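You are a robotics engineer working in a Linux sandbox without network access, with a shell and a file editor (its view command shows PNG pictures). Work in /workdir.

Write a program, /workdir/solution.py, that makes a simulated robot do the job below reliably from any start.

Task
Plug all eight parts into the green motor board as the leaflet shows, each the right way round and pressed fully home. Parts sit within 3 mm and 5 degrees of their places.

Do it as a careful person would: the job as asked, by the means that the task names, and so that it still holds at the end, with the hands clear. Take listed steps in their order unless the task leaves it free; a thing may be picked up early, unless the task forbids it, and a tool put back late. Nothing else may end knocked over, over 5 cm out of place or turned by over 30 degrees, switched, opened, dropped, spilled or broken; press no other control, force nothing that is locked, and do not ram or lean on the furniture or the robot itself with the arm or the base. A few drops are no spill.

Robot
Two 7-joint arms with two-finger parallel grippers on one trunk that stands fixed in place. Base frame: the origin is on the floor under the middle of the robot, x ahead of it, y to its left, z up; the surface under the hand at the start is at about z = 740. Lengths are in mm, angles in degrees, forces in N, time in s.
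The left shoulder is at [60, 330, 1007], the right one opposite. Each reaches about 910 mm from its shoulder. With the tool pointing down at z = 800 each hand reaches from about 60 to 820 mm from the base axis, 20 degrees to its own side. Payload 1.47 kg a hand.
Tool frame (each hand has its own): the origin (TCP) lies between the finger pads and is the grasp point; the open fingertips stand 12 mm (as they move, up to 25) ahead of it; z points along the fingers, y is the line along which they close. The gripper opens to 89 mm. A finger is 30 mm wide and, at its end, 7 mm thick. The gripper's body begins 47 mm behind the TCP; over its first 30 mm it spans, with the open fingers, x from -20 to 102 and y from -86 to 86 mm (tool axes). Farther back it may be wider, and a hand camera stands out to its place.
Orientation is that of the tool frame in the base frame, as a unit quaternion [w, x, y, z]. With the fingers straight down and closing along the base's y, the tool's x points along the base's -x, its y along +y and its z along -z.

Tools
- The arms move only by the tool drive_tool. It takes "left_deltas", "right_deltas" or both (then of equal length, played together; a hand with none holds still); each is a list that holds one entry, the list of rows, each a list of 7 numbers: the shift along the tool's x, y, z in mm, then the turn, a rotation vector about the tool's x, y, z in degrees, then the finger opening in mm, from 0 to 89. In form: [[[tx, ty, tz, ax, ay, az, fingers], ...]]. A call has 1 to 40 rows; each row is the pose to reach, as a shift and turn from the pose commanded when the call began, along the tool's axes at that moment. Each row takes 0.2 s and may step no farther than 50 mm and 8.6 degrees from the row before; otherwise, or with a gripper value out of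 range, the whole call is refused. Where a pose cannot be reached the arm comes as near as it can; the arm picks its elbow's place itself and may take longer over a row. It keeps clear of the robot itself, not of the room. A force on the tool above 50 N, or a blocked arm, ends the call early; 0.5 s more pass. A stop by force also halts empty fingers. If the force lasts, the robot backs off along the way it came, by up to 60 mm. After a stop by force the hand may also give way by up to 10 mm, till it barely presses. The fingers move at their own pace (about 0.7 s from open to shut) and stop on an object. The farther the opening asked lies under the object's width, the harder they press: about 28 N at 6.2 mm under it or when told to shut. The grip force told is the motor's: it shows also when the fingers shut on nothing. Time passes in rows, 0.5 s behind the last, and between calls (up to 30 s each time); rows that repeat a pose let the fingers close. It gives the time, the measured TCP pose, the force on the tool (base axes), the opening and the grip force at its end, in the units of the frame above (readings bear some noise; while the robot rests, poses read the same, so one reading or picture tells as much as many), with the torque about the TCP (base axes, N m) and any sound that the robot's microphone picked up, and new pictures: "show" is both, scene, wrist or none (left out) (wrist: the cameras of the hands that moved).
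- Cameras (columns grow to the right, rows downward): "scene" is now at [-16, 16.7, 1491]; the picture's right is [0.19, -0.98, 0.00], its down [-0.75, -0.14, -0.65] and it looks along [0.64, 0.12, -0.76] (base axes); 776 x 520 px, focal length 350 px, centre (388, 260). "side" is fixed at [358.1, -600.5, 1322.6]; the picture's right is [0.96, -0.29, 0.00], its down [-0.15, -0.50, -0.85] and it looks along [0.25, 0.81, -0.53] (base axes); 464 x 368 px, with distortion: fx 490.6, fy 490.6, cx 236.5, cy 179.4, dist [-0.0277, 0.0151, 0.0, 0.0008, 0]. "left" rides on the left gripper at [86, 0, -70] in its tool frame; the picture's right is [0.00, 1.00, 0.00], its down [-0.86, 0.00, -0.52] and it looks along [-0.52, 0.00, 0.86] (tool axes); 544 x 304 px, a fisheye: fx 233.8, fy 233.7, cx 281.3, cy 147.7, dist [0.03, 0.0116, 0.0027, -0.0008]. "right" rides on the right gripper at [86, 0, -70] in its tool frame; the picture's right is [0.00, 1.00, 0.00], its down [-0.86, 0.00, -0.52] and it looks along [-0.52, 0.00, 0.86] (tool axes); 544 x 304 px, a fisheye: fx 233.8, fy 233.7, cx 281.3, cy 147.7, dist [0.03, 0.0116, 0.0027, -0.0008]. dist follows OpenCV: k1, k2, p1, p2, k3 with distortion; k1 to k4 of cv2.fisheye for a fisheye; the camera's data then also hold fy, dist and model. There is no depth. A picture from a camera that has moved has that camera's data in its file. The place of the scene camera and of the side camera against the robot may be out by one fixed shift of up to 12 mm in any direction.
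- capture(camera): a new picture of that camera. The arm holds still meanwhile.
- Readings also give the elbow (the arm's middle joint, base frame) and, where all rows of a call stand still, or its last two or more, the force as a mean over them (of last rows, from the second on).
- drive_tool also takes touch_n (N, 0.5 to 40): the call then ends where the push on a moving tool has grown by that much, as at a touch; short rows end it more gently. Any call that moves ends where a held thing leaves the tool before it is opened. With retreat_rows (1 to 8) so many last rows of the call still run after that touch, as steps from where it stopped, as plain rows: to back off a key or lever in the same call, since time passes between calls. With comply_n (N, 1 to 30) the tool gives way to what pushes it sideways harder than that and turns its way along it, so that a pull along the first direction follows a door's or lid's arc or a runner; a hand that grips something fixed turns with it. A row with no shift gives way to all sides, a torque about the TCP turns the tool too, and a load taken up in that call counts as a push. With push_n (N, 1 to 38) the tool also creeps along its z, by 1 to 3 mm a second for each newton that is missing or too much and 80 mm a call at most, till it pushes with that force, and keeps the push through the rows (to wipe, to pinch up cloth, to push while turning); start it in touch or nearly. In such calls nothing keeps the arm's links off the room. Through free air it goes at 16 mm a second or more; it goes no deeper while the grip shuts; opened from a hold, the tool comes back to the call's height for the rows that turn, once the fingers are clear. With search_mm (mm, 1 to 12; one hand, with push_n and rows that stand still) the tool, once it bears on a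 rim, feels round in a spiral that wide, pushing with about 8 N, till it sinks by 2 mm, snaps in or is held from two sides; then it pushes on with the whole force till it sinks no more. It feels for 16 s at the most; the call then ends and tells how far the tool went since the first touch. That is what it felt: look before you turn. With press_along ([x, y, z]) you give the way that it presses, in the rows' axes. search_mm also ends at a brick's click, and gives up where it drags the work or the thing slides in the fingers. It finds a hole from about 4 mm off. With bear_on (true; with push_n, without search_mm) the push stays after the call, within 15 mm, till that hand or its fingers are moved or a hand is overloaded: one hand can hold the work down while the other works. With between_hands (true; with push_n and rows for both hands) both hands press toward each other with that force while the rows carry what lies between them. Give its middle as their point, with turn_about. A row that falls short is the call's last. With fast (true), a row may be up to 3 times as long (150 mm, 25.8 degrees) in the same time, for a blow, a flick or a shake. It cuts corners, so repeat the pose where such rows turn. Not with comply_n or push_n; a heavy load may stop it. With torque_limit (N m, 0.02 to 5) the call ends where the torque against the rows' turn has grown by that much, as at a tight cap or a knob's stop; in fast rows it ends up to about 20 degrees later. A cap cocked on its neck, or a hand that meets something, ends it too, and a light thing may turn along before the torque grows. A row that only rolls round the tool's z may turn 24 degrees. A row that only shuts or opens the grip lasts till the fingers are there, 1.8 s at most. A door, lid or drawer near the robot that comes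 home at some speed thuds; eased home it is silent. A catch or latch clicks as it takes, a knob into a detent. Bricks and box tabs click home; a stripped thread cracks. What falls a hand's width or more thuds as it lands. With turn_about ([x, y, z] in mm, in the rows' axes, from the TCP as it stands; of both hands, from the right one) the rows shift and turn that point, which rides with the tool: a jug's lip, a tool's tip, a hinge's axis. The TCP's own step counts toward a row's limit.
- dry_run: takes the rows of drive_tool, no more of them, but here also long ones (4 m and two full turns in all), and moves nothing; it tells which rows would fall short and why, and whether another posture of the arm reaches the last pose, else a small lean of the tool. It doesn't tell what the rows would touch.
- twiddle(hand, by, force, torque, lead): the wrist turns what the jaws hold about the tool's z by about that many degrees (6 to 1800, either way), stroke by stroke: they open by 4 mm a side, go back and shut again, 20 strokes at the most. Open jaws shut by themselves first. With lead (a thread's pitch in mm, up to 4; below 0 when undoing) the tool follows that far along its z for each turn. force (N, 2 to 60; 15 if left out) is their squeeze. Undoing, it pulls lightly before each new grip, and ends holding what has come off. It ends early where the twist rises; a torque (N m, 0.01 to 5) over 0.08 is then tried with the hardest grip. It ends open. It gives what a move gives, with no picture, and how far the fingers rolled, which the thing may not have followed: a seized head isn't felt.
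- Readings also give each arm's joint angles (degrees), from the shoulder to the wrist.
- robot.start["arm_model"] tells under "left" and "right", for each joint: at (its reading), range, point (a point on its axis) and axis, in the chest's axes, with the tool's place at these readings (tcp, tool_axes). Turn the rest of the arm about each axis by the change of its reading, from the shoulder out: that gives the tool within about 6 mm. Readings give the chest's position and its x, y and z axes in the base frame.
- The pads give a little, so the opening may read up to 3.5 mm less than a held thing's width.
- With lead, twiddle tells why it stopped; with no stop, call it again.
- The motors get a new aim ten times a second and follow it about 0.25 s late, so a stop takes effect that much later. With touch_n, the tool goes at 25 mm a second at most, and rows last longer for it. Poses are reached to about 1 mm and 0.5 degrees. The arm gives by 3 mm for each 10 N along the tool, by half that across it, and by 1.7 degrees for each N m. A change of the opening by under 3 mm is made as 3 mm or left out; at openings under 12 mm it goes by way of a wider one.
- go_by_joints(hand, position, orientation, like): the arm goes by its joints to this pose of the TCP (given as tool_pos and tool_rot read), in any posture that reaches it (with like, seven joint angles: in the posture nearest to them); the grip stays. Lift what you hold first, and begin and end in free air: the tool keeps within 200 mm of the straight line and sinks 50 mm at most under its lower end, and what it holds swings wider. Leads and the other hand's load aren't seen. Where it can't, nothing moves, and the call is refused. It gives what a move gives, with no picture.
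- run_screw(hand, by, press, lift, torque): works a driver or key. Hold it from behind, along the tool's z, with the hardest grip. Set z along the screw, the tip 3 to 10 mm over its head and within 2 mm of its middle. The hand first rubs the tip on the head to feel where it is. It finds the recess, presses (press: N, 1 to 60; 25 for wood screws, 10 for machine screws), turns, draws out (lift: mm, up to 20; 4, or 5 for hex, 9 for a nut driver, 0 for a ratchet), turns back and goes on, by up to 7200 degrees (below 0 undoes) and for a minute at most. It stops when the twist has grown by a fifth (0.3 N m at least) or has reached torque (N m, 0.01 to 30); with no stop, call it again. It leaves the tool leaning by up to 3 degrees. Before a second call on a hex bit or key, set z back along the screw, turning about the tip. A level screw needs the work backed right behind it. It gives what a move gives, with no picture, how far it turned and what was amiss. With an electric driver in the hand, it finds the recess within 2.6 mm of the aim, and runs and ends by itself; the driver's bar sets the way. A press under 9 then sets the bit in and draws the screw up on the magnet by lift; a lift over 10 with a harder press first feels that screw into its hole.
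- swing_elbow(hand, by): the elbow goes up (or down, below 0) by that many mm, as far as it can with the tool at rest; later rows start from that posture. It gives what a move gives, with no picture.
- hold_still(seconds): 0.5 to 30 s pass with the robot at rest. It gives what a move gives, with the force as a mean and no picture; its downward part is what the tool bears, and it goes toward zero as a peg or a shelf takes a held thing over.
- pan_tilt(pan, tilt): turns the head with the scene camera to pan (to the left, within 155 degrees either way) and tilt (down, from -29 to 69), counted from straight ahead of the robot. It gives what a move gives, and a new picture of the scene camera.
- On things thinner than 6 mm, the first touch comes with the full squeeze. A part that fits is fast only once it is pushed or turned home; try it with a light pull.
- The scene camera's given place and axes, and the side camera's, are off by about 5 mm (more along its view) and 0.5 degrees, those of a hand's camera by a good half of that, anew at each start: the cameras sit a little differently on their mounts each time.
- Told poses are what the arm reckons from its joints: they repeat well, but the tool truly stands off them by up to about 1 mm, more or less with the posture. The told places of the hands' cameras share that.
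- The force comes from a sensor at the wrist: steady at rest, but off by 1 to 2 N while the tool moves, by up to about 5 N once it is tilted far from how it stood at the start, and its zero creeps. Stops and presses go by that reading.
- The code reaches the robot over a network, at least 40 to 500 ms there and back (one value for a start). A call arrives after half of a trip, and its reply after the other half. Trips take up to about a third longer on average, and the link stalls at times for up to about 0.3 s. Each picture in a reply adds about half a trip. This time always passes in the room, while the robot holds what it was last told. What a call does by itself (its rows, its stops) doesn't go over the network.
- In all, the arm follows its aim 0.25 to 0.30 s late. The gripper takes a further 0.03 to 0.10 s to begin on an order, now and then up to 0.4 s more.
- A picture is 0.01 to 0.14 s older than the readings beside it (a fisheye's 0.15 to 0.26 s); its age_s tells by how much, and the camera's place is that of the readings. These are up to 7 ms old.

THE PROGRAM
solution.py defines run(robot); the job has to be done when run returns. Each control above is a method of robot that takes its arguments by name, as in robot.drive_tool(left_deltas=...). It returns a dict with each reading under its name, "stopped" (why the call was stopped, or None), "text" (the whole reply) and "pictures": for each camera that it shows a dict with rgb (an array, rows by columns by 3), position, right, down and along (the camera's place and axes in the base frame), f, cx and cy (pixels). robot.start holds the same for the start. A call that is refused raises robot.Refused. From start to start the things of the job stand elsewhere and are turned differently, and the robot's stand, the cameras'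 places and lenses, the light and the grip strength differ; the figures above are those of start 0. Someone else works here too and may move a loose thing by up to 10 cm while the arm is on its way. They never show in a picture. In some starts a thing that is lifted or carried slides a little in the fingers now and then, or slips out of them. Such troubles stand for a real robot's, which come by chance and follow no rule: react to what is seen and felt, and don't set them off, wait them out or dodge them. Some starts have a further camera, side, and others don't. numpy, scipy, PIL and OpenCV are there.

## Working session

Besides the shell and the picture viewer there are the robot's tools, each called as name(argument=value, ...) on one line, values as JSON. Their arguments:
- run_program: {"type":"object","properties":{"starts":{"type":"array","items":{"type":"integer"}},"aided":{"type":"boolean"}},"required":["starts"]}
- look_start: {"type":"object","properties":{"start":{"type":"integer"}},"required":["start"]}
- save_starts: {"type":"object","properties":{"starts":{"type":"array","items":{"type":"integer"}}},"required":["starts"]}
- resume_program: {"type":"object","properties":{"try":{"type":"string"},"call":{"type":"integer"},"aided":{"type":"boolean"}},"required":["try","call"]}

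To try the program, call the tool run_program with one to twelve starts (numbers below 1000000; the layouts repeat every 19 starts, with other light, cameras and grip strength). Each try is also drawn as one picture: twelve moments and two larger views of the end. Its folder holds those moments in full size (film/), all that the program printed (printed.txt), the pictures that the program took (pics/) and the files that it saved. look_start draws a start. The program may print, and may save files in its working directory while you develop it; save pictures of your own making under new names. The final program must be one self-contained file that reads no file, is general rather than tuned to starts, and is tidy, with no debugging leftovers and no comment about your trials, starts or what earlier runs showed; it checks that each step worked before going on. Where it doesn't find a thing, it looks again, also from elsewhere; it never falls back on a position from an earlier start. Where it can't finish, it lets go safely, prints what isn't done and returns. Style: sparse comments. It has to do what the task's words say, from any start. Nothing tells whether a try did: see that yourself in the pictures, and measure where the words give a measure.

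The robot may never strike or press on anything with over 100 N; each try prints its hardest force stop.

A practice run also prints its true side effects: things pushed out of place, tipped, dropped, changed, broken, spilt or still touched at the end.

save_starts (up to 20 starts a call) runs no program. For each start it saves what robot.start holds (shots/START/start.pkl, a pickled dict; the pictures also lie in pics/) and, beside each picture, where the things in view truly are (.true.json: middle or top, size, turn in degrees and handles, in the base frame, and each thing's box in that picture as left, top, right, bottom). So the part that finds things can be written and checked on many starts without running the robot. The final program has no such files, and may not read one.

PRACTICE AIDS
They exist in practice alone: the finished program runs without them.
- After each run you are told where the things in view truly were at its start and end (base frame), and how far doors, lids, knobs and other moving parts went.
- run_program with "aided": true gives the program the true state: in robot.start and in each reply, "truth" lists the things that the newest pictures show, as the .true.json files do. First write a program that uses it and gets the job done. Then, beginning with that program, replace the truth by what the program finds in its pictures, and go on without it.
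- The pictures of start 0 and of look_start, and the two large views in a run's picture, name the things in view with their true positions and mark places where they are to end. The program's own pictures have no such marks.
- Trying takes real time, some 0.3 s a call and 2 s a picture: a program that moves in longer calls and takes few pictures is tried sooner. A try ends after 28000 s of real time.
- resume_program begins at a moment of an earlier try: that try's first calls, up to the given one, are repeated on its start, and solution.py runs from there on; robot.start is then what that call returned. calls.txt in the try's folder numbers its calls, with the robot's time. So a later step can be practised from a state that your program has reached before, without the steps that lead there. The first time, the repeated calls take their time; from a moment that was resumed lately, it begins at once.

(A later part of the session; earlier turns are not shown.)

```bash
cat /tmp/bash_jobs.1000/9e5a231b5cd6/rc 2>/dev/null; cat /tmp/bash_jobs.1000/9e5a231b5cd6/stdout | tail -60; echo ----; tail -40 /tmp/r1.txt; cd /workdir; wc -l src/*.py; ls runs | tail -20
```

```text
----
021_start6 16 processor module [-0.9  0.2  3.8 -1.1  8.9 -0.1] 1.09 9
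021_start6 19 processor module [-0.   0.   3.6 -0.7  7.7 -0. ] 1.13 8
{'processor module': (4, np.float64(1.13)), 'motor driver': (12, np.float64(0.66)), 'relay': (4, np.float64(1.25)), 'fuse': (4, np.float64(1.01)), 'terminal plug': (4, np.float64(0.57)), 'speed knob': (4, np.float64(0.8))}
026_start21 21 right motor driver 49.9 ['FALSE motor driver [661. -28. 764.] 0.33']
bad 1 of 82 {'processor module': [0.83, 0.86, 0.9], 'motor driver': [0.47, 0.56, 0.67], 'terminal plug': [0.55, 0.68, 0.82], 'fuse': [0.61, 0.62, 0.97], 'relay': [0.89, 1.05, 1.15], 'speed knob': [0.59, 0.61, 0.71]}
  101 src/00_head.py
  102 src/10_solid.py
  130 src/15_models.py
  171 src/20_view.py
   42 src/30_track.py
   25 src/32_calibrate.py
  153 src/35_search.py
  191 src/40_scene.py
   66 src/45_reach.py
  164 src/50_arm.py
  106 src/55_grips.py
  519 src/60_job.py
 1770 total
022_start33
022_start34
022_start35
022_start36
023_start27
024_start36
025_start36
026_start21
026_start22
026_start23
026_start24
026_start25
026_start26
026_start28
026_start29
026_start30
026_start51
026_start53
026_start55
027_start30
```

```bash
cd /workdir; cat src/60_job.py
```

```text
# ---------------------------------------------------------------- the job

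LOOKOUTS = [np.array([x, y, TABLE + 15]) for x, y in (
    (540, 190), (560, -70), (440, 60), (620, 60), (600, 330), (420, 330), (420, -180), (680, -130), (240, 0))]
Plan = collections.namedtuple('Plan', 'merit arm grip tool then')


class Job:
    def __init__(self, robot):
        self.robot, self.scene = robot, Scene()
        self.board = self.scene.board
        self.arms = [Arm(robot, side, self.scene) for side in ('left', 'right')]
        self.troubles = Trouble, robot.Refused, ValueError
        self.tried = collections.defaultdict(float)
        self.examined, self.searched, self.proud = None, [], np.inf

    def other(self, arm):
        return self.arms[arm is self.arms[0]]

    def nearest(self, point):
        return min(self.arms, key=lambda arm: arm.distance(point))

    def use(self, arm):
        self.other(arm).park()
        return arm

    # ------------------------------------------------------------ looking

    def calibrate(self, arm):
        for x, y in ((390, 200), (350, 120), (370, 60)):
            spot = aim((x, arm.sign * y, TABLE + 65), 0)
            arm.jump(raised(spot, 90))
            views = []
            for opening in (89, 35):
                arm.move(spot, grip=opening, rest=4)
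                views.append(arm.look())
            arm.move(raised(spot, 90), grip=89)
            if calibrate(arm.camera, views) > .85:
                return arm.jump(arm.home)
        raise Trouble(f'the {arm.side} camera could not be calibrated')

    def overviews(self, near=None):
        for point in LOOKOUTS if near is None else sorted(LOOKOUTS, key=lambda p: norm(p - near)):
            arm = self.use(self.nearest(point))
            yield from filter(None, [arm.watch(point, 80 * arm.sign, 20, 300)])

    def survey(self):
        views = []
        for view in self.overviews():
            views.append(view)
            if len(views) > 1 and all([g.pose is not None or g.find(*views[-2:]) for g in self.scene.grounds]):
                return self.scene.find_leaflet(views)
        raise Trouble('the board or the tray was not found')

    def track(self, ground, arm, views, others):
        """Keeps up with the board or the tray; tells whether these views still fit it."""
        if ground.follow(views, others) is not False:
            return True
        print(f'Looking for the {ground.NAME} again.')
        above = filter(None, (arm.watch(ground.pose[:3, 3], azimuth, 20, 300) for azimuth in (80, -80, 0)))
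        if not ground.find(*views, others=others) and not any(map(ground.find, above)):
            if arm.held or not any(map(ground.find, self.overviews(ground.pose[:3, 3]))):
                raise Trouble(f'the {ground.NAME} was not found')
        return False

    def close_views(self, arm, point):
        for _ in range(3):
            views = self.use(arm).views(point)
            if not views or all(self.track(g, arm, views, [t.solid for t in self.scene.loose])
                                for g in self.scene.grounds if norm(g.pose[:3, 3] - point) < 170):
                break
        return views

    def examine(self, arm, point, kind):
        views = self.close_views(arm, point)
        if len(views) < 2:
            return None
        self.scene.update(views, point, kind)
        thing = self.scene.closest(kind, point, 70)
        if thing and norm((thing.middle - point)[:2]) < 25:
            self.examined = arm, thing
        note('examine', arm.side, kind.name, thing and (thing.middle, angle(thing.pose[:3, 2], Z), thing.trust))
        return thing

    def hints(self, kind):
        """Places to look for a part, the likeliest first."""
        scene = self.scene
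        last, scene.hint = scene.hint, None
        if last is not None:
            yield np.r_[last[:2], scene.level(last) + 10]
        for view in self.overviews(scene.tray.pose[:3, 3] if last is None else last):
            for ground in scene.grounds:
                if norm((ground.pose - view.tool)[:2, 3]) < 150:
                    ground.find(view)
            scene.forget(kind, np.zeros(3), np.inf)
            evidence = scene.evidence([view])
            things = [recognise(kind, evidence, seed, scene.level, ()) for seed in evidence[0].blobs(kind)
                      if scene.clear(seed[None], 10)]
            things = [t for t in things if t and t.trust > .08]
            for thing in sorted(things, key=lambda t: -t.trust - .2 * scene.tray.covers(t.middle))[:3]:
                if all(norm(thing.middle - point) > 25 for point in self.searched):
                    self.searched.append(thing.middle)
                    yield thing.middle

    def locate(self, socket):
        """The known loose parts for a socket; if there are none, it looks for them."""
        kind, inserter = socket.kind, self.nearest(apply(self.board.pose, socket.pose[:3, 3]))
        if self.scene.hint is None and self.scene.parts(kind):
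            return self.scene.parts(kind)
        for point in self.hints(kind):
            arm = min(self.arms, key=lambda a: (a.crosses(point, 1.6), max(abs(a.distance(point) - 510), 180),
                                                a is not inserter))
            thing = self.examine(arm, point, kind)
            if thing:
                self.searched = []
                return [thing] if self.board.covers(thing.middle) else self.scene.parts(kind)
        self.searched = []
        raise Trouble(f'no {kind.name} was found')

    def see_hold(self, arm, view, fresh=False):
        """Where the picture shows the held part, in the tool's frame; None if it is not as it was gripped.

        One picture doesn't tell depth: a fresh hold is corrected across the ray, a later one along the fingers.
        """
        def fitted(degrees, spread):
            return fit_part(held.kind, [view], view.tool @ held.pose, spread, margin=-.3, spans=(7, 5, 3, 2, 1.5),
                            axes=(view.tool @ turn(Y, degrees))[:3, :3])

        held = arm.held
        slant = -angle(held.middle - arm.camera.mount[:3, 3], Z)
        fit = fitted(slant, (1, .4, .02, .02, .02, .02)) if fresh else fitted(90, (3, .4, .02, .02, .02, .02))
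        free = fitted(slant, (4, .4, .02, 3, 8, .1))
        note('hold', fit.moved[:2], fit.support, fit.count, 'free', free.moved, free.support, arm.opening)
        if fit.support < max(.3, .62 * free.support) or norm(fit.moved[:3]) > (2.5 if fresh else 6.5):
            return None
        if fresh or abs(fit.moved[0]) > 1.5:
            held.pose = inv(view.tool) @ fit.pose
        return inv(view.tool) @ fit.pose

    def check_hold(self, arm, view, fresh=False):
        held = self.see_hold(arm, view, fresh)
        if held is None:
            raise Trouble(f'the {arm.held.kind.name} has shifted in the fingers')
        return held

    # ------------------------------------------------------------ planning

    def seats(self, arm, socket, but=None, among=True, spare=1.):
        """Each grip's merit for putting the part into the socket, and the tool's pose when it is home."""
        G, home = grips(socket.kind), self.board.pose @ socket.pose
        merit, tools = G.options(arm, raised(home, 2), self.scene.relief(home[:3, 3], but),
                                 among & np.isfinite(G.seating), spare)
        inward = (self.board.pose - home)[:3, 3] / 75
        return merit + G.seating + .1 * (tools[:, :3, 0] @ inward - norm(inward)), shift(z=-2) @ tools

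    def choose(self, things, socket, arms):
        thing, plan = max(((t, p) for t in things for p in self.plans(t, socket, arms)),
                          key=lambda c: c[1].merit + .15 * (self.examined == (c[1].arm, c[0])))
        if plan.merit == -np.inf:
            self.scene.forget(thing.kind, thing.middle)
            raise Trouble(f'there is no grip for the {thing.kind.name}')
        return thing, plan

    def plans(self, thing, socket, arms):
        """Take it and put it in; pass it to the other hand; or set it down at a handier place."""
        G, relief, plans = grips(thing.kind), self.scene.around(thing), []
        seats = {arm: self.seats(arm, socket, thing)[0] for arm in self.arms}
        upright = thing.pose[2, 2] > .7 and thing.kind is not FUSE
        prospect = max((s + G.merit).max() for s in seats.values()) if upright else .7
        for arm in arms:
            merit, tools = G.options(arm, thing.pose, relief)
            merit += G.merit - self.tried[arm]
            i = np.argmax(merit + seats[arm])
            plans.append(Plan(merit[i] + seats[arm][i], arm, i, tools[i],
                              functools.partial(self.insert, arm, socket, i)))
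            i = np.argmax(merit)
            plans.append(Plan(min(merit[i], prospect) - .9, arm, i, tools[i],
                              functools.partial(self.set_down, arm, socket)))
            if thing.pose[2, 2] < .7:
                plans += self.plan_pass(arm, socket, merit, tools, seats[self.other(arm)])
        note('plans', [(round(p.merit, 2), p.arm.side, p.then.func.__name__) for p in plans])
        return plans

    def plan_pass(self, giver, socket, merit, tools, seats):
        G = grips(socket.kind)
        takes = np.where(G.upper, G.merit + np.maximum(seats, -np.inf if socket.kind is FUSE else -1.5), -np.inf)
        takes -= self.tried[self.other(giver)]
        pairs = itertools.product(G.leaders(np.where(G.lower, merit, -np.inf), 6), G.leaders(takes, 8))
        for give, take in sorted(pairs, key=lambda p: -merit[p[0]] - takes[p[1]]):
            if not G.clash(give, take):
                T = meeting(giver, self.other(giver), G.poses[give], G.poses[take])
                if T is not None:
                    then = functools.partial(self.pass_over, giver, socket, T, take, np.isfinite(seats[take]))
                    return [Plan(min(merit[give], takes[take]), giver, give, tools[give], then)]
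        return []

    # ------------------------------------------------------------ handling

    def grasp(self, arm, kind, i, tool, deeper=0.):
        """From a little way off, closes on the part with grip i at that tool pose, or deeper as far as it goes."""
        G = grips(kind)
        arm.move(tool @ shift(z=-22), grip=G.width[i] + SLACK, pace=10)
        short = arm.feel(tool, pace=2.5)
        if short and short > 2.5:
            arm.move(arm.tool @ shift(z=-25), pace=10)
            raise Trouble(f'the fingers met something at the {kind.name}')
        if short is None and (deeper or gap(arm.tool, tool)[0] > .6):
            arm.feel(raised(tool, -deeper), pace=.6)
        arm.follow([arm.tool], grip=0, rest=3)
        off = unstep(inv(arm.tool) @ tool)
        note('grasp', G.width[i], arm.opening, short, off)
        if not -2.5 < arm.opening - G.width[i] < 2:
            arm.open(max(arm.opening, G.width[i]) + SLACK)
            arm.move(arm.tool @ shift(z=-25), pace=10)
            raise Trouble(f'the {kind.name} was not gripped as meant')
        self.scene.snapped, self.proud = False, np.inf
        arm.held, arm.width = Thing(kind, step(off * (1, 0, 1, 0, 1, 0)) @ inv(G.poses[i])), arm.opening

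    def pick(self, thing, plan):
        arm, kind = plan.arm, thing.kind
        self.tried[arm] += .25 * grips(kind).kin(plan.grip)
        arm.travel(plan.tool @ shift(z=-40), grips(kind).width[plan.grip] + SLACK + 24)
        view = arm.look()
        self.scene.loose.remove(thing)
        self.scene.hint = thing.middle
        fit = fit_part(kind, [view], thing.pose, (1.5, 1.5, .2, .2, .2, 2), self.scene.solids())
        share = likeness(kind, self.scene.evidence([view]), fit.pose)[1]
        note('pick', fit.moved, fit.support, share)
        if share * (.5 + fit.support) < min(.2, thing.trust / 2) or norm(fit.moved[:3]) > 3:
            raise Trouble(f'the {kind.name} has been moved')
        flat = np.ptp(apply(thing.pose, kind.cloud)[:, 2]) < 9
        self.grasp(arm, kind, plan.grip, fit.pose @ inv(thing.pose) @ plan.tool, 3.5 * flat)
        self.check_hold(arm, arm.look(), True)

    def set_down(self, arm, socket):
        """Puts the held part on the bare table, turned to suit the hand that is to take it next."""
        held, scene = arm.held, self.scene
        kind, ways = held.kind, []
        for rest, spin in itertools.product(kind.rests, kind.spins):
            tilt = angle((rest @ spin @ inv(held.pose))[:3, 2], -Z)
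            ways.append((tilt - 30 * (rest[2, 2] > .99), rest @ spin))
        rest = min(ways, key=lambda w: w[0])[1]
        G, taker = grips(kind), self.nearest(apply(self.board.pose, socket.pose[:3, 3]))
        next_grip = G.poses[np.argmax(self.seats(taker, socket)[0] + G.merit)] if rest[2, 2] > .99 else None
        for spot in sorted(scene.free_spots(), key=lambda p: norm(p - arm.tool[:3, 3])):
            ways = []
            for yaw in range(0, 360, 15):
                T = pose(spot) @ turn(Z, yaw) @ rest
                tool = T @ inv(held.pose)
                twists = [abs(wrap(heading(tool[:, 0]) - arm.outward(spot)))]
                if next_grip is not None:
                    twists.append(abs(wrap(heading((T @ next_grip)[:, 0]) - taker.outward(spot))))
                ways.append((max(*twists, 100) + .1 * gap(tool, arm.tool)[1], T, tool))
            for _, T, tool in sorted(ways, key=lambda w: w[0]):
                if arm.reaches(raised(tool, 15)):
                    self.use(arm).travel(raised(tool, 40))
                    arm.move(raised(tool, 14), pace=12)
                    arm.feel(raised(tool, -12))
                    arm.open(arm.width + SLACK + 8)
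                    scene.hint = apply(T, kind.middle)
                    return arm.move(arm.tool @ shift(z=-35), pace=8)
        raise Trouble('there is no free place on the table')

    def pass_over(self, giver, socket, T, take, inserts):
        """Hands the part, held by its foot, to the other hand, which takes it by its head."""
        taker, kind = self.other(giver), socket.kind
        G, offer = grips(kind), T @ inv(giver.held.pose)
        self.tried[taker] += .25 * G.kin(take)
        giver.move(giver.lifted(giver.tool), pace=12)
        giver.travel(aim((400, 210 * giver.sign, TABLE + 90), heading(giver.tool[:, 0])))
        taker.travel(T @ G.poses[take] @ shift(z=-170), 60)
        giver.travel(offer @ shift(z=-70))
        giver.move(offer, pace=15)
        held = self.check_hold(giver, giver.look())
        views = []
        for offset in TAKER_VIEWS:
            taker.move(giver.tool @ held @ G.poses[take] @ offset)
            views.append(taker.look())
        cover = fingers(giver.opening)
        fit = Fit(lambda v, T, span: edge_marks(kind.shape, v, T, span, [(cover, T @ inv(held))]), views,
                  giver.tool @ held, pose(apply(giver.tool @ held, kind.middle), giver.tool[:3, :3]),
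                  (3, 3, 3, 1, 2, 1), (8, 6, 4, 3, 2, 1.5))
        note('pass', fit.moved, fit.support, fit.count)
        if fit.support < .4:
            raise Trouble(f'the {kind.name} was not seen in the other hand')
        self.grasp(taker, kind, take, fit.pose @ G.poses[take])
        giver.open(giver.width + SLACK + 8)
        giver.move(giver.tool @ shift(z=-70), pace=12)
        taker.move(taker.tool @ shift(z=-40), pace=12)
        giver.move(giver.tool @ shift(z=-50))
        giver.park()
        self.check_hold(taker, taker.look(), True)
        return self.insert(taker, socket, take) if inserts else self.set_down(taker, socket)

    def sight(self, arm):
        """Looks at the held part and the board; gives the part's pose in the tool's frame, None if the board moved."""
        view = arm.look()
        held = self.check_hold(arm, view)
        others = [(arm.held.kind.prisms, view.tool @ held)]
        return held if self.track(self.board, arm, [view], others) else None

    def approach(self, arm, socket, i):
        """Brings the part over its socket; gives its home in the board's frame."""
        G = grips(socket.kind)
        for _ in range(3):
            merit, tools = self.seats(arm, socket, among=np.arange(len(G.merit)) == i, spare=.6)
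            if merit[i] == -np.inf:
                break
            before = self.board.pose
            self.use(arm).travel(raised(tools[i], 35))
            if self.sight(arm) is not None and close(before, self.board.pose, 12, 4):
                return inv(before) @ tools[i] @ inv(G.poses[i])
        raise Trouble('the socket cannot be reached with this grip')

    def insert(self, arm, socket, i):
        kind, home = socket.kind, self.approach(arm, socket, i)
        held, across = arm.held.pose, turn(Z, heading((inv(self.board.pose) @ arm.tool)[:, 0]))[:2, :2]
        asides = [across @ a for a in ((0, 0), (1.2, 0), (-1.2, 0), (0, .9), (0, -.9))]

        def goal(high):
            return self.board.pose @ shift(*asides[0], kind.travel + high) @ home @ inv(held)

        def foot():
            return (inv(self.board.pose @ shift(z=kind.travel) @ home) @ arm.tool @ held)[:3, 3]

        arm.move(goal(10), pace=10)
        for _ in range(7):
            held = self.sight(arm)
            if held is None:
                break
            arm.move(goal(4), pace=4)
            for most in (.5, .7):
                if norm(foot()[:2] - asides[0]) > most:
                    arm.move(goal(4))
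            arm.feel(goal(-3 - kind.lead), pace=.8)
            touch = foot()[2]
            note('touch', foot())
            if -1.2 - kind.lead < touch < 2.8:
                arm.bear(42 if grips(kind).backed[i] else kind.thrust, goal(-kind.travel - 2)[2, 3])
                print('seat', kind.name, self.scene.snapped, round(arm.force[2]))
                arm.unload()
                if self.scene.snapped:
                    return self.release(arm, socket)
                held = self.see_hold(arm, arm.look())
                note('foot', held is not None and foot())
                askew = held is not None and norm(foot()[:2]) > 2.8
                entered = held is not None and not askew and foot()[2] < np.clip(touch, -1, .8) - 1.5
                if entered or not self.lift(arm, askew):
                    return self.release(arm, socket)
                asides.pop(0)
                if held is None or askew or not asides:
                    break
            else:
                ray = apply(held, kind.middle) - arm.camera.mount[:3, 3]
                arm.held.pose = pose(ray / ray[2] * (touch - .9 + kind.lead * (touch < 0))) @ held
            arm.move(raised(arm.tool, max(1, 7 - foot()[2])), pace=4)
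        raise Trouble(f'the {kind.name} does not go into its socket')

    def lift(self, arm, askew=False):
        """Lifts the held part a little, rocking it if it is caught askew; if it sticks fast, puts the hand back."""
        def free():
            return (arm.force - arm.tare)[2] > -3

        arm.follow([raised(arm.tool, 9)], pace=1.5, rest=1)
        note('lift', arm.force - arm.tare)
        pivot = pose(arm.held.pose[:3, 3])
        for axis in (Y, X):
            if askew and not free():
                arm.follow([arm.tool @ pivot @ turn(axis, a) @ inv(pivot) for a in (5, 5, -5, -5) * 2 + (0,)])
                note('rock', arm.force - arm.tare)
        if free():
            return True
        arm.bear(5)
        return False

    def release(self, arm, socket):
        arm.unload()
        arm.open(arm.width + SLACK + 2)
        self.scene.hint = arm.tool[:3, 3].copy()
        arm.move(arm.tool @ shift(z=-25), pace=8)
        self.press(arm, socket)

    def press(self, arm, socket):
        """Presses a part that stands in its socket with the fingertips, and feels how far it stands proud."""
        kind, home = socket.kind, self.board.pose @ socket.pose
        crown = apply(home, kind.crown)
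        relief = Relief([(self.board.fittings + socket.part, self.board.pose)], crown)
        ways = []
        for lean, azimuth, x in itertools.product((0, 6, 12, 18), range(0, 360, 15), (0, -8, 8)):
            if kind.straddle and (x or azimuth % 180):
                continue
            T = turn(turn(Z, arm.outward(crown))[:3, 1], -lean) @ aim((0, 0, 0), heading(home[:, 0]) + azimuth)
            corner = np.sign(T[2, :2].round(2)) * (15, 3)
            T = pose(crown) @ T @ shift(corner[0] or x, corner[1], -tip_reach(kind.straddle))
            room = relief.room(raised(T, 3 + 2 * bool(kind.straddle))[None], kind.straddle)[0]
            cost = .05 * lean + 20 * abs(T[2, 0]) + .02 * abs(x) + .3 * abs(np.sin(np.radians(azimuth)))
            ways.append((cost + .002 * gap(T, arm.tool)[1] - room, T))
        tool = next((T for cost, T in sorted(ways, key=lambda w: w[0])
                     if cost < np.inf and arm.reaches(T) and arm.reaches(raised(T, 30))), None)
        if tool is None:
            raise Trouble(f'the {kind.name} cannot be pressed')
        self.use(arm).travel(raised(tool, kind.travel + 8), kind.straddle)
        arm.move(raised(tool, kind.travel + 8), pace=10, rest=2)
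        short = arm.feel(raised(tool, -4), pace=1.5)
        if short is not None and short < kind.travel + 7:
            arm.bear(38 if self.scene.snapped else 46, tool[2, 3] - 5)
        self.proud = arm.tool[2, 3] - tool[2, 3]
        print('press', kind.name, self.scene.snapped, short and round(short - 4, 1), round(self.proud, 1), round(arm.force[2]))
        arm.unload()
        arm.follow([arm.tool], grip=kind.straddle and kind.straddle + 5, rest=2)
        arm.move(raised(arm.tool, 25), pace=10)

    # ------------------------------------------------------------ the steps

    def fetch(self, socket):
        thing, plan = self.choose(self.locate(socket), socket, self.arms)
        if self.examined != (plan.arm, thing):
            point = thing.middle
            thing = self.examine(plan.arm, point, socket.kind)
            if thing is None:
                self.scene.forget(socket.kind, point)
                raise Trouble(f'the {socket.kind.name} is no longer where it was')
            thing, plan = self.choose([thing], socket, [plan.arm])
        self.pick(thing, plan)
        if self.lift(plan.arm, angle(thing.pose[:3, 2], Z) > 6):
            plan.then()
        else:
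            self.release(plan.arm, socket)

    def is_home(self, socket, arm):
        """Judges by sound, touch and sight; presses again a part that stands in the socket but isn't home."""
        for presses in (2, 1, 0):
            views = self.close_views(arm, apply(self.board.pose @ socket.pose, socket.kind.middle))
            off = self.scene.misfit(socket, views) if views else None
            seen = off is not None and norm(off[:2]) < 2.5 and norm(off[3:]) < 10
            if self.scene.snapped and (abs(self.proud) < 1.6 or seen and abs(off[2]) < 1.6):
                return True
            if not seen:
                return False
            if abs(self.proud) < 1 and abs(off[2]) < 1.3 and norm(off[3:]) < 4:
                return True
            if presses:
                self.press(arm, socket)
        return False

    def put_away(self, arm, socket):
        """Sets the held part down on a free place, or else where it is."""
        arm.tare = arm.force
        try:
            (self.set_down if self.lift(arm) else self.release)(arm, socket)
        finally:
            if arm.held:
                arm.feel(raised(arm.tool, TABLE - arm.tool[2, 3]), pace=4)
                arm.open(arm.width + SLACK)
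                self.scene.hint = arm.tool[:3, 3].copy()
                arm.move(arm.tool @ shift(z=-35), pace=8)

    def recover(self, socket):
        """Draws the hands apart and sets down what they still hold."""
        for arm in sorted(self.arms, key=lambda a: a.held is not None):
            if close(arm.tool, arm.home, 10):
                continue
            try:
                arm.unload()
                if arm.held and not self.other(arm).held:
                    self.put_away(arm, socket)
                else:
                    arm.open(max(arm.opening, arm.width) + SLACK)
                    arm.follow([arm.tool @ shift(z=-50)], pace=12)
                    if self.other(arm).held:
                        arm.follow([arm.tool @ shift(z=-70)])
            except self.troubles as trouble:
                print(f'While letting go: {trouble}.')

    def plug(self, socket):
        self.tried.clear()
        self.scene.snapped, self.proud = False, np.inf
        for _ in range(14):
            try:
                home = apply(self.board.pose, socket.pose[:3, 3])
                if self.scene.snapped or self.scene.hint is not None and norm((self.scene.hint - home)[:2]) < 25:
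                    if self.is_home(socket, min(self.arms, key=lambda a: norm(a.tool[:3, 3] - home))):
                        self.board.fill(self.board.filled + [socket])
                        self.scene.hint = None
                        return True
                self.fetch(socket)
            except self.troubles as trouble:
                print(f'Trying again: {trouble}.')
                self.recover(socket)
        return False

    def work(self):
        for arm in self.arms:
            self.calibrate(arm)
        self.survey()
        for number, socket in enumerate(SOCKETS, 1):
            if not self.plug(socket):
                raise Trouble(f'the {socket.kind.name} could not be plugged in')
            print(f'{number}: the {socket.kind.name} is home.')

    def finish(self):
        for arm in self.arms:
            try:
                arm.park()
            except self.troubles as trouble:
                print(f'While drawing back: {trouble}.')
        left = [s.kind.name for s in SOCKETS if s not in self.board.filled]
        print('Not plugged in: ' + ', '.join(left) + '.' if left else 'All eight parts are home.')


def run(robot):
    job = Job(robot)
    try:
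        job.work()
    except job.troubles as trouble:
        print(f'Stopped: {trouble}.')
    job.finish()
```

```bash
ps aux | grep -E 'python|reg' | grep -v grep | head; ls -la /tmp/bash_jobs.1000/9e5a231b5cd6/; cat /tmp/bash_jobs.1000/9e5a231b5cd6/stderr | tail; cd /workdir; cat dev/reg.py; cat dev/mk.sh; cat dev/debug.py
```

```text
total 16
drwx------ 2 agent agent 4096 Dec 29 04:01 .
drwx------ 4 agent agent 4096 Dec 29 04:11 ..
-rw-r--r-- 1 agent agent    5 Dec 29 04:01 pid
-rw-r--r-- 1 agent agent    0 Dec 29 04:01 stderr
-rw-r--r-- 1 agent agent    0 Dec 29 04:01 stdout
-rw-r--r-- 1 agent agent  312 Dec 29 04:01 waiter
from lib import *
import re,time
def box_centre(k):
    c=np.concatenate([p.corners for p in k.prisms]); return (c.min(0)+c.max(0))/2
bad=0;tot=0;trs=collections.defaultdict(list)
for run in sys.argv[1:]:
    l=load(run); done=[]
    for line in open(f'runs/{run}/notes.txt'):
        m=re.match(r'\s*(\d+)\s+(\d+) examine (\w+) ([a-z ]+?) (None|\()',line)
        if not m: continue
        n=int(m[2]); vs=[l[k] for k in (n-2,n-1,n) if not l[k].far and l[k].side==m[3]]
        A=np.zeros((3,3)); b=np.zeros(3)
        for v in vs:
            P=np.eye(3)-np.outer(v.eye[:3,2],v.eye[:3,2]); A+=P; b+=P@v.eye[:3,3]
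        pt=np.linalg.solve(A,b); sc=scene_of(l,n); sc.loose=[t for t in sc.loose if norm((t.middle-pt)[:2])>70]
        for g in sc.grounds:
            if norm(g.pose[:3,3]-pt)<170: g.follow(vs)
        t0=time.time(); sc.update(vs,pt,KIND[m[4]]); dt=time.time()-t0
        found=[t for t in sc.loose if norm((t.middle-pt)[:2])<70]; out=[]
        for t in vs[-1].truth:
            if t['name'] in KIND and norm((t['centre']-pt)[:2])<55:
                k=KIND[t['name']]
                if any(norm(apply(sc.board.pose@s.pose,box_centre(k))-t['centre'])<4 for s in sc.board.filled): continue
                f=[x for x in found if x.kind is k and norm(apply(x.pose,box_centre(k))-t['centre'])<12]; tot+=1
                if not f: out.append(f"MISS {k.name} {t['centre']} tilt {t['tilt']}"); bad+=1; continue
                f=f[0]; found.remove(f); d=apply(f.pose,box_centre(k))-t['centre']; dt_=angle(f.pose[:3,2],Z)-t['tilt']; trs[k.name].append(f.trust)
                if norm(d[:2])>(3.3 if "start14" in run else 2.2) or abs(d[2])>3.9 or abs(dt_)>3.5: out.append(f"OFF {k.name} {d.round(1)} tilt {t['tilt']} {dt_:+.0f} trust {f.trust:.2f} r{norm((t['centre']-pt)[:2]):.0f}"); bad+=1
        for f in found:
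            if not any(t['name']==f.kind.name and norm(t['centre']-f.middle)<14 for v in vs for t in v.truth): out.append(f'FALSE {f.kind.name} {f.middle.round()} {f.trust:.2f}'); bad+=1
        if out: print(run,n,m[3],m[4],round(dt,1),out,flush=True)
print('bad',bad,'of',tot,{k:np.percentile(v,(0,10,50)).round(2).tolist() for k,v in trs.items()})
#!/bin/bash
# debug build: sources + hooks
cd /workdir; cat src/*.py dev/debug.py "$@" > solution.py; python3 -m py_compile solution.py


import pickle, time, traceback
np.set_printoptions(precision=1, suppress=True, linewidth=200)
_LOG, _job, _notes = [], [], open('notes.txt', 'w')
_print = print
def _fmt(a):
    if isinstance(a, (float, np.floating)): return '%.2f' % a
    if isinstance(a, (tuple, list)): return '(' + ' '.join(map(_fmt, a)) + ')'
    return str(a)
def note(*args):
    _notes.write('%3d %3d ' % (_calls[0], len(_LOG)) + ' '.join(map(_fmt, args)) + '\n'); _notes.flush()
def print(*args):
    note('>>>', *args)
    if 'is home' not in str(args[0]) and not (args[0] in ('seat', 'press') and args[2]): _print(*args)
_calls = [0]
_read = Arm.read
def read(self, reply):
    if reply is not self.robot.start: _calls[0] += 1
    if reply.get('stopped') and 'as much as was asked' not in reply['stopped']: note('STOP', reply['stopped'][:160])
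    for line in reply['text'].split('\n'):
        if 'sound' in line or 'heard' in line: note('SOUND', line[:150])
    _read(self, reply)
Arm.read = read
_look = Arm.look
def look(self):
    v = _look(self)
    sc = self.scene
    _LOG.append(dict(side=self.side, data=v.data, tool=v.tool, opening=v.opening, truth=self.reply.get('truth'), call=_calls[0],
                     held=self.held and (self.held.kind.name, self.held.pose.copy()), board=sc.board.pose, tray=sc.tray.pose,
                     filled=[SOCKETS.index(s) for s in sc.board.filled], loose=[(t.kind.name, t.pose) for t in sc.loose]))
    if self.held and self.reply.get('truth'):
        k = self.held.kind; c = apply(v.tool @ self.held.pose, (0, 0, max(p.z1 for p in k.prisms) / 2))
        t = [t for t in self.reply['truth'] if t['name'] == k.name]
        if t:
            t = min(t, key=lambda t: norm(c - t['centre']))
            note('    true-in-hand', v.tool[:3, :3].T @ (t['centre'] - c), 'tilt', t['tilt'], round(angle((v.tool @ self.held.pose)[:3, 2], Z)))
    return v
Arm.look = look
_moves = open('moves.txt', 'w')
_follow = Arm.follow
def follow(self, path, *a, **k):
    before = self.tool
    try: return _follow(self, path, *a, **k)
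    finally:
        _moves.write('%3d %s %s want %s off %s F %s q %s open %.1f | %s\n' % (
            _calls[0], self.side[0], {x: y for x, y in k.items() if x != 'press_along'}, unstep(inv(before) @ path[-1]), unstep(inv(path[-1]) @ self.tool),
            self.force, self.joints.round().astype(int), self.opening, ' '.join(self.reply['text'].split('clock')[0].split())[:300])); _moves.flush()
Arm.follow = follow
_jump = Arm.jump
def jump(self, goal):
    note('jump', self.side, goal[:3, 3], self.joints.round()); _jump(self, goal)
Arm.jump = jump
_init = Job.__init__
def init(self, robot): _init(self, robot); _job.append(self)
Job.__init__ = init
_run = run
def run(robot):
    t0 = time.process_time()
    try: _run(robot)
    except Exception: _print(traceback.format_exc()[-900:]); note(traceback.format_exc())
    j = _job[0]
    _print('filled', len(j.board.filled), 'calls', _calls[0], 'pics', len(_LOG), 'cpu', round(time.process_time() - t0))
    for e in _LOG: e['data'] = dict(e['data'], rgb=cv2.imencode('.webp', np.ascontiguousarray(e['data']['rgb']), [cv2.IMWRITE_WEBP_QUALITY, 101])[1])
    pickle.dump(dict(log=_LOG, cams={a.side: (a.camera.error, a.camera.white) for a in j.arms},
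                     leaflet=j.scene.leaflet), open('log.pkl', 'wb'))
```

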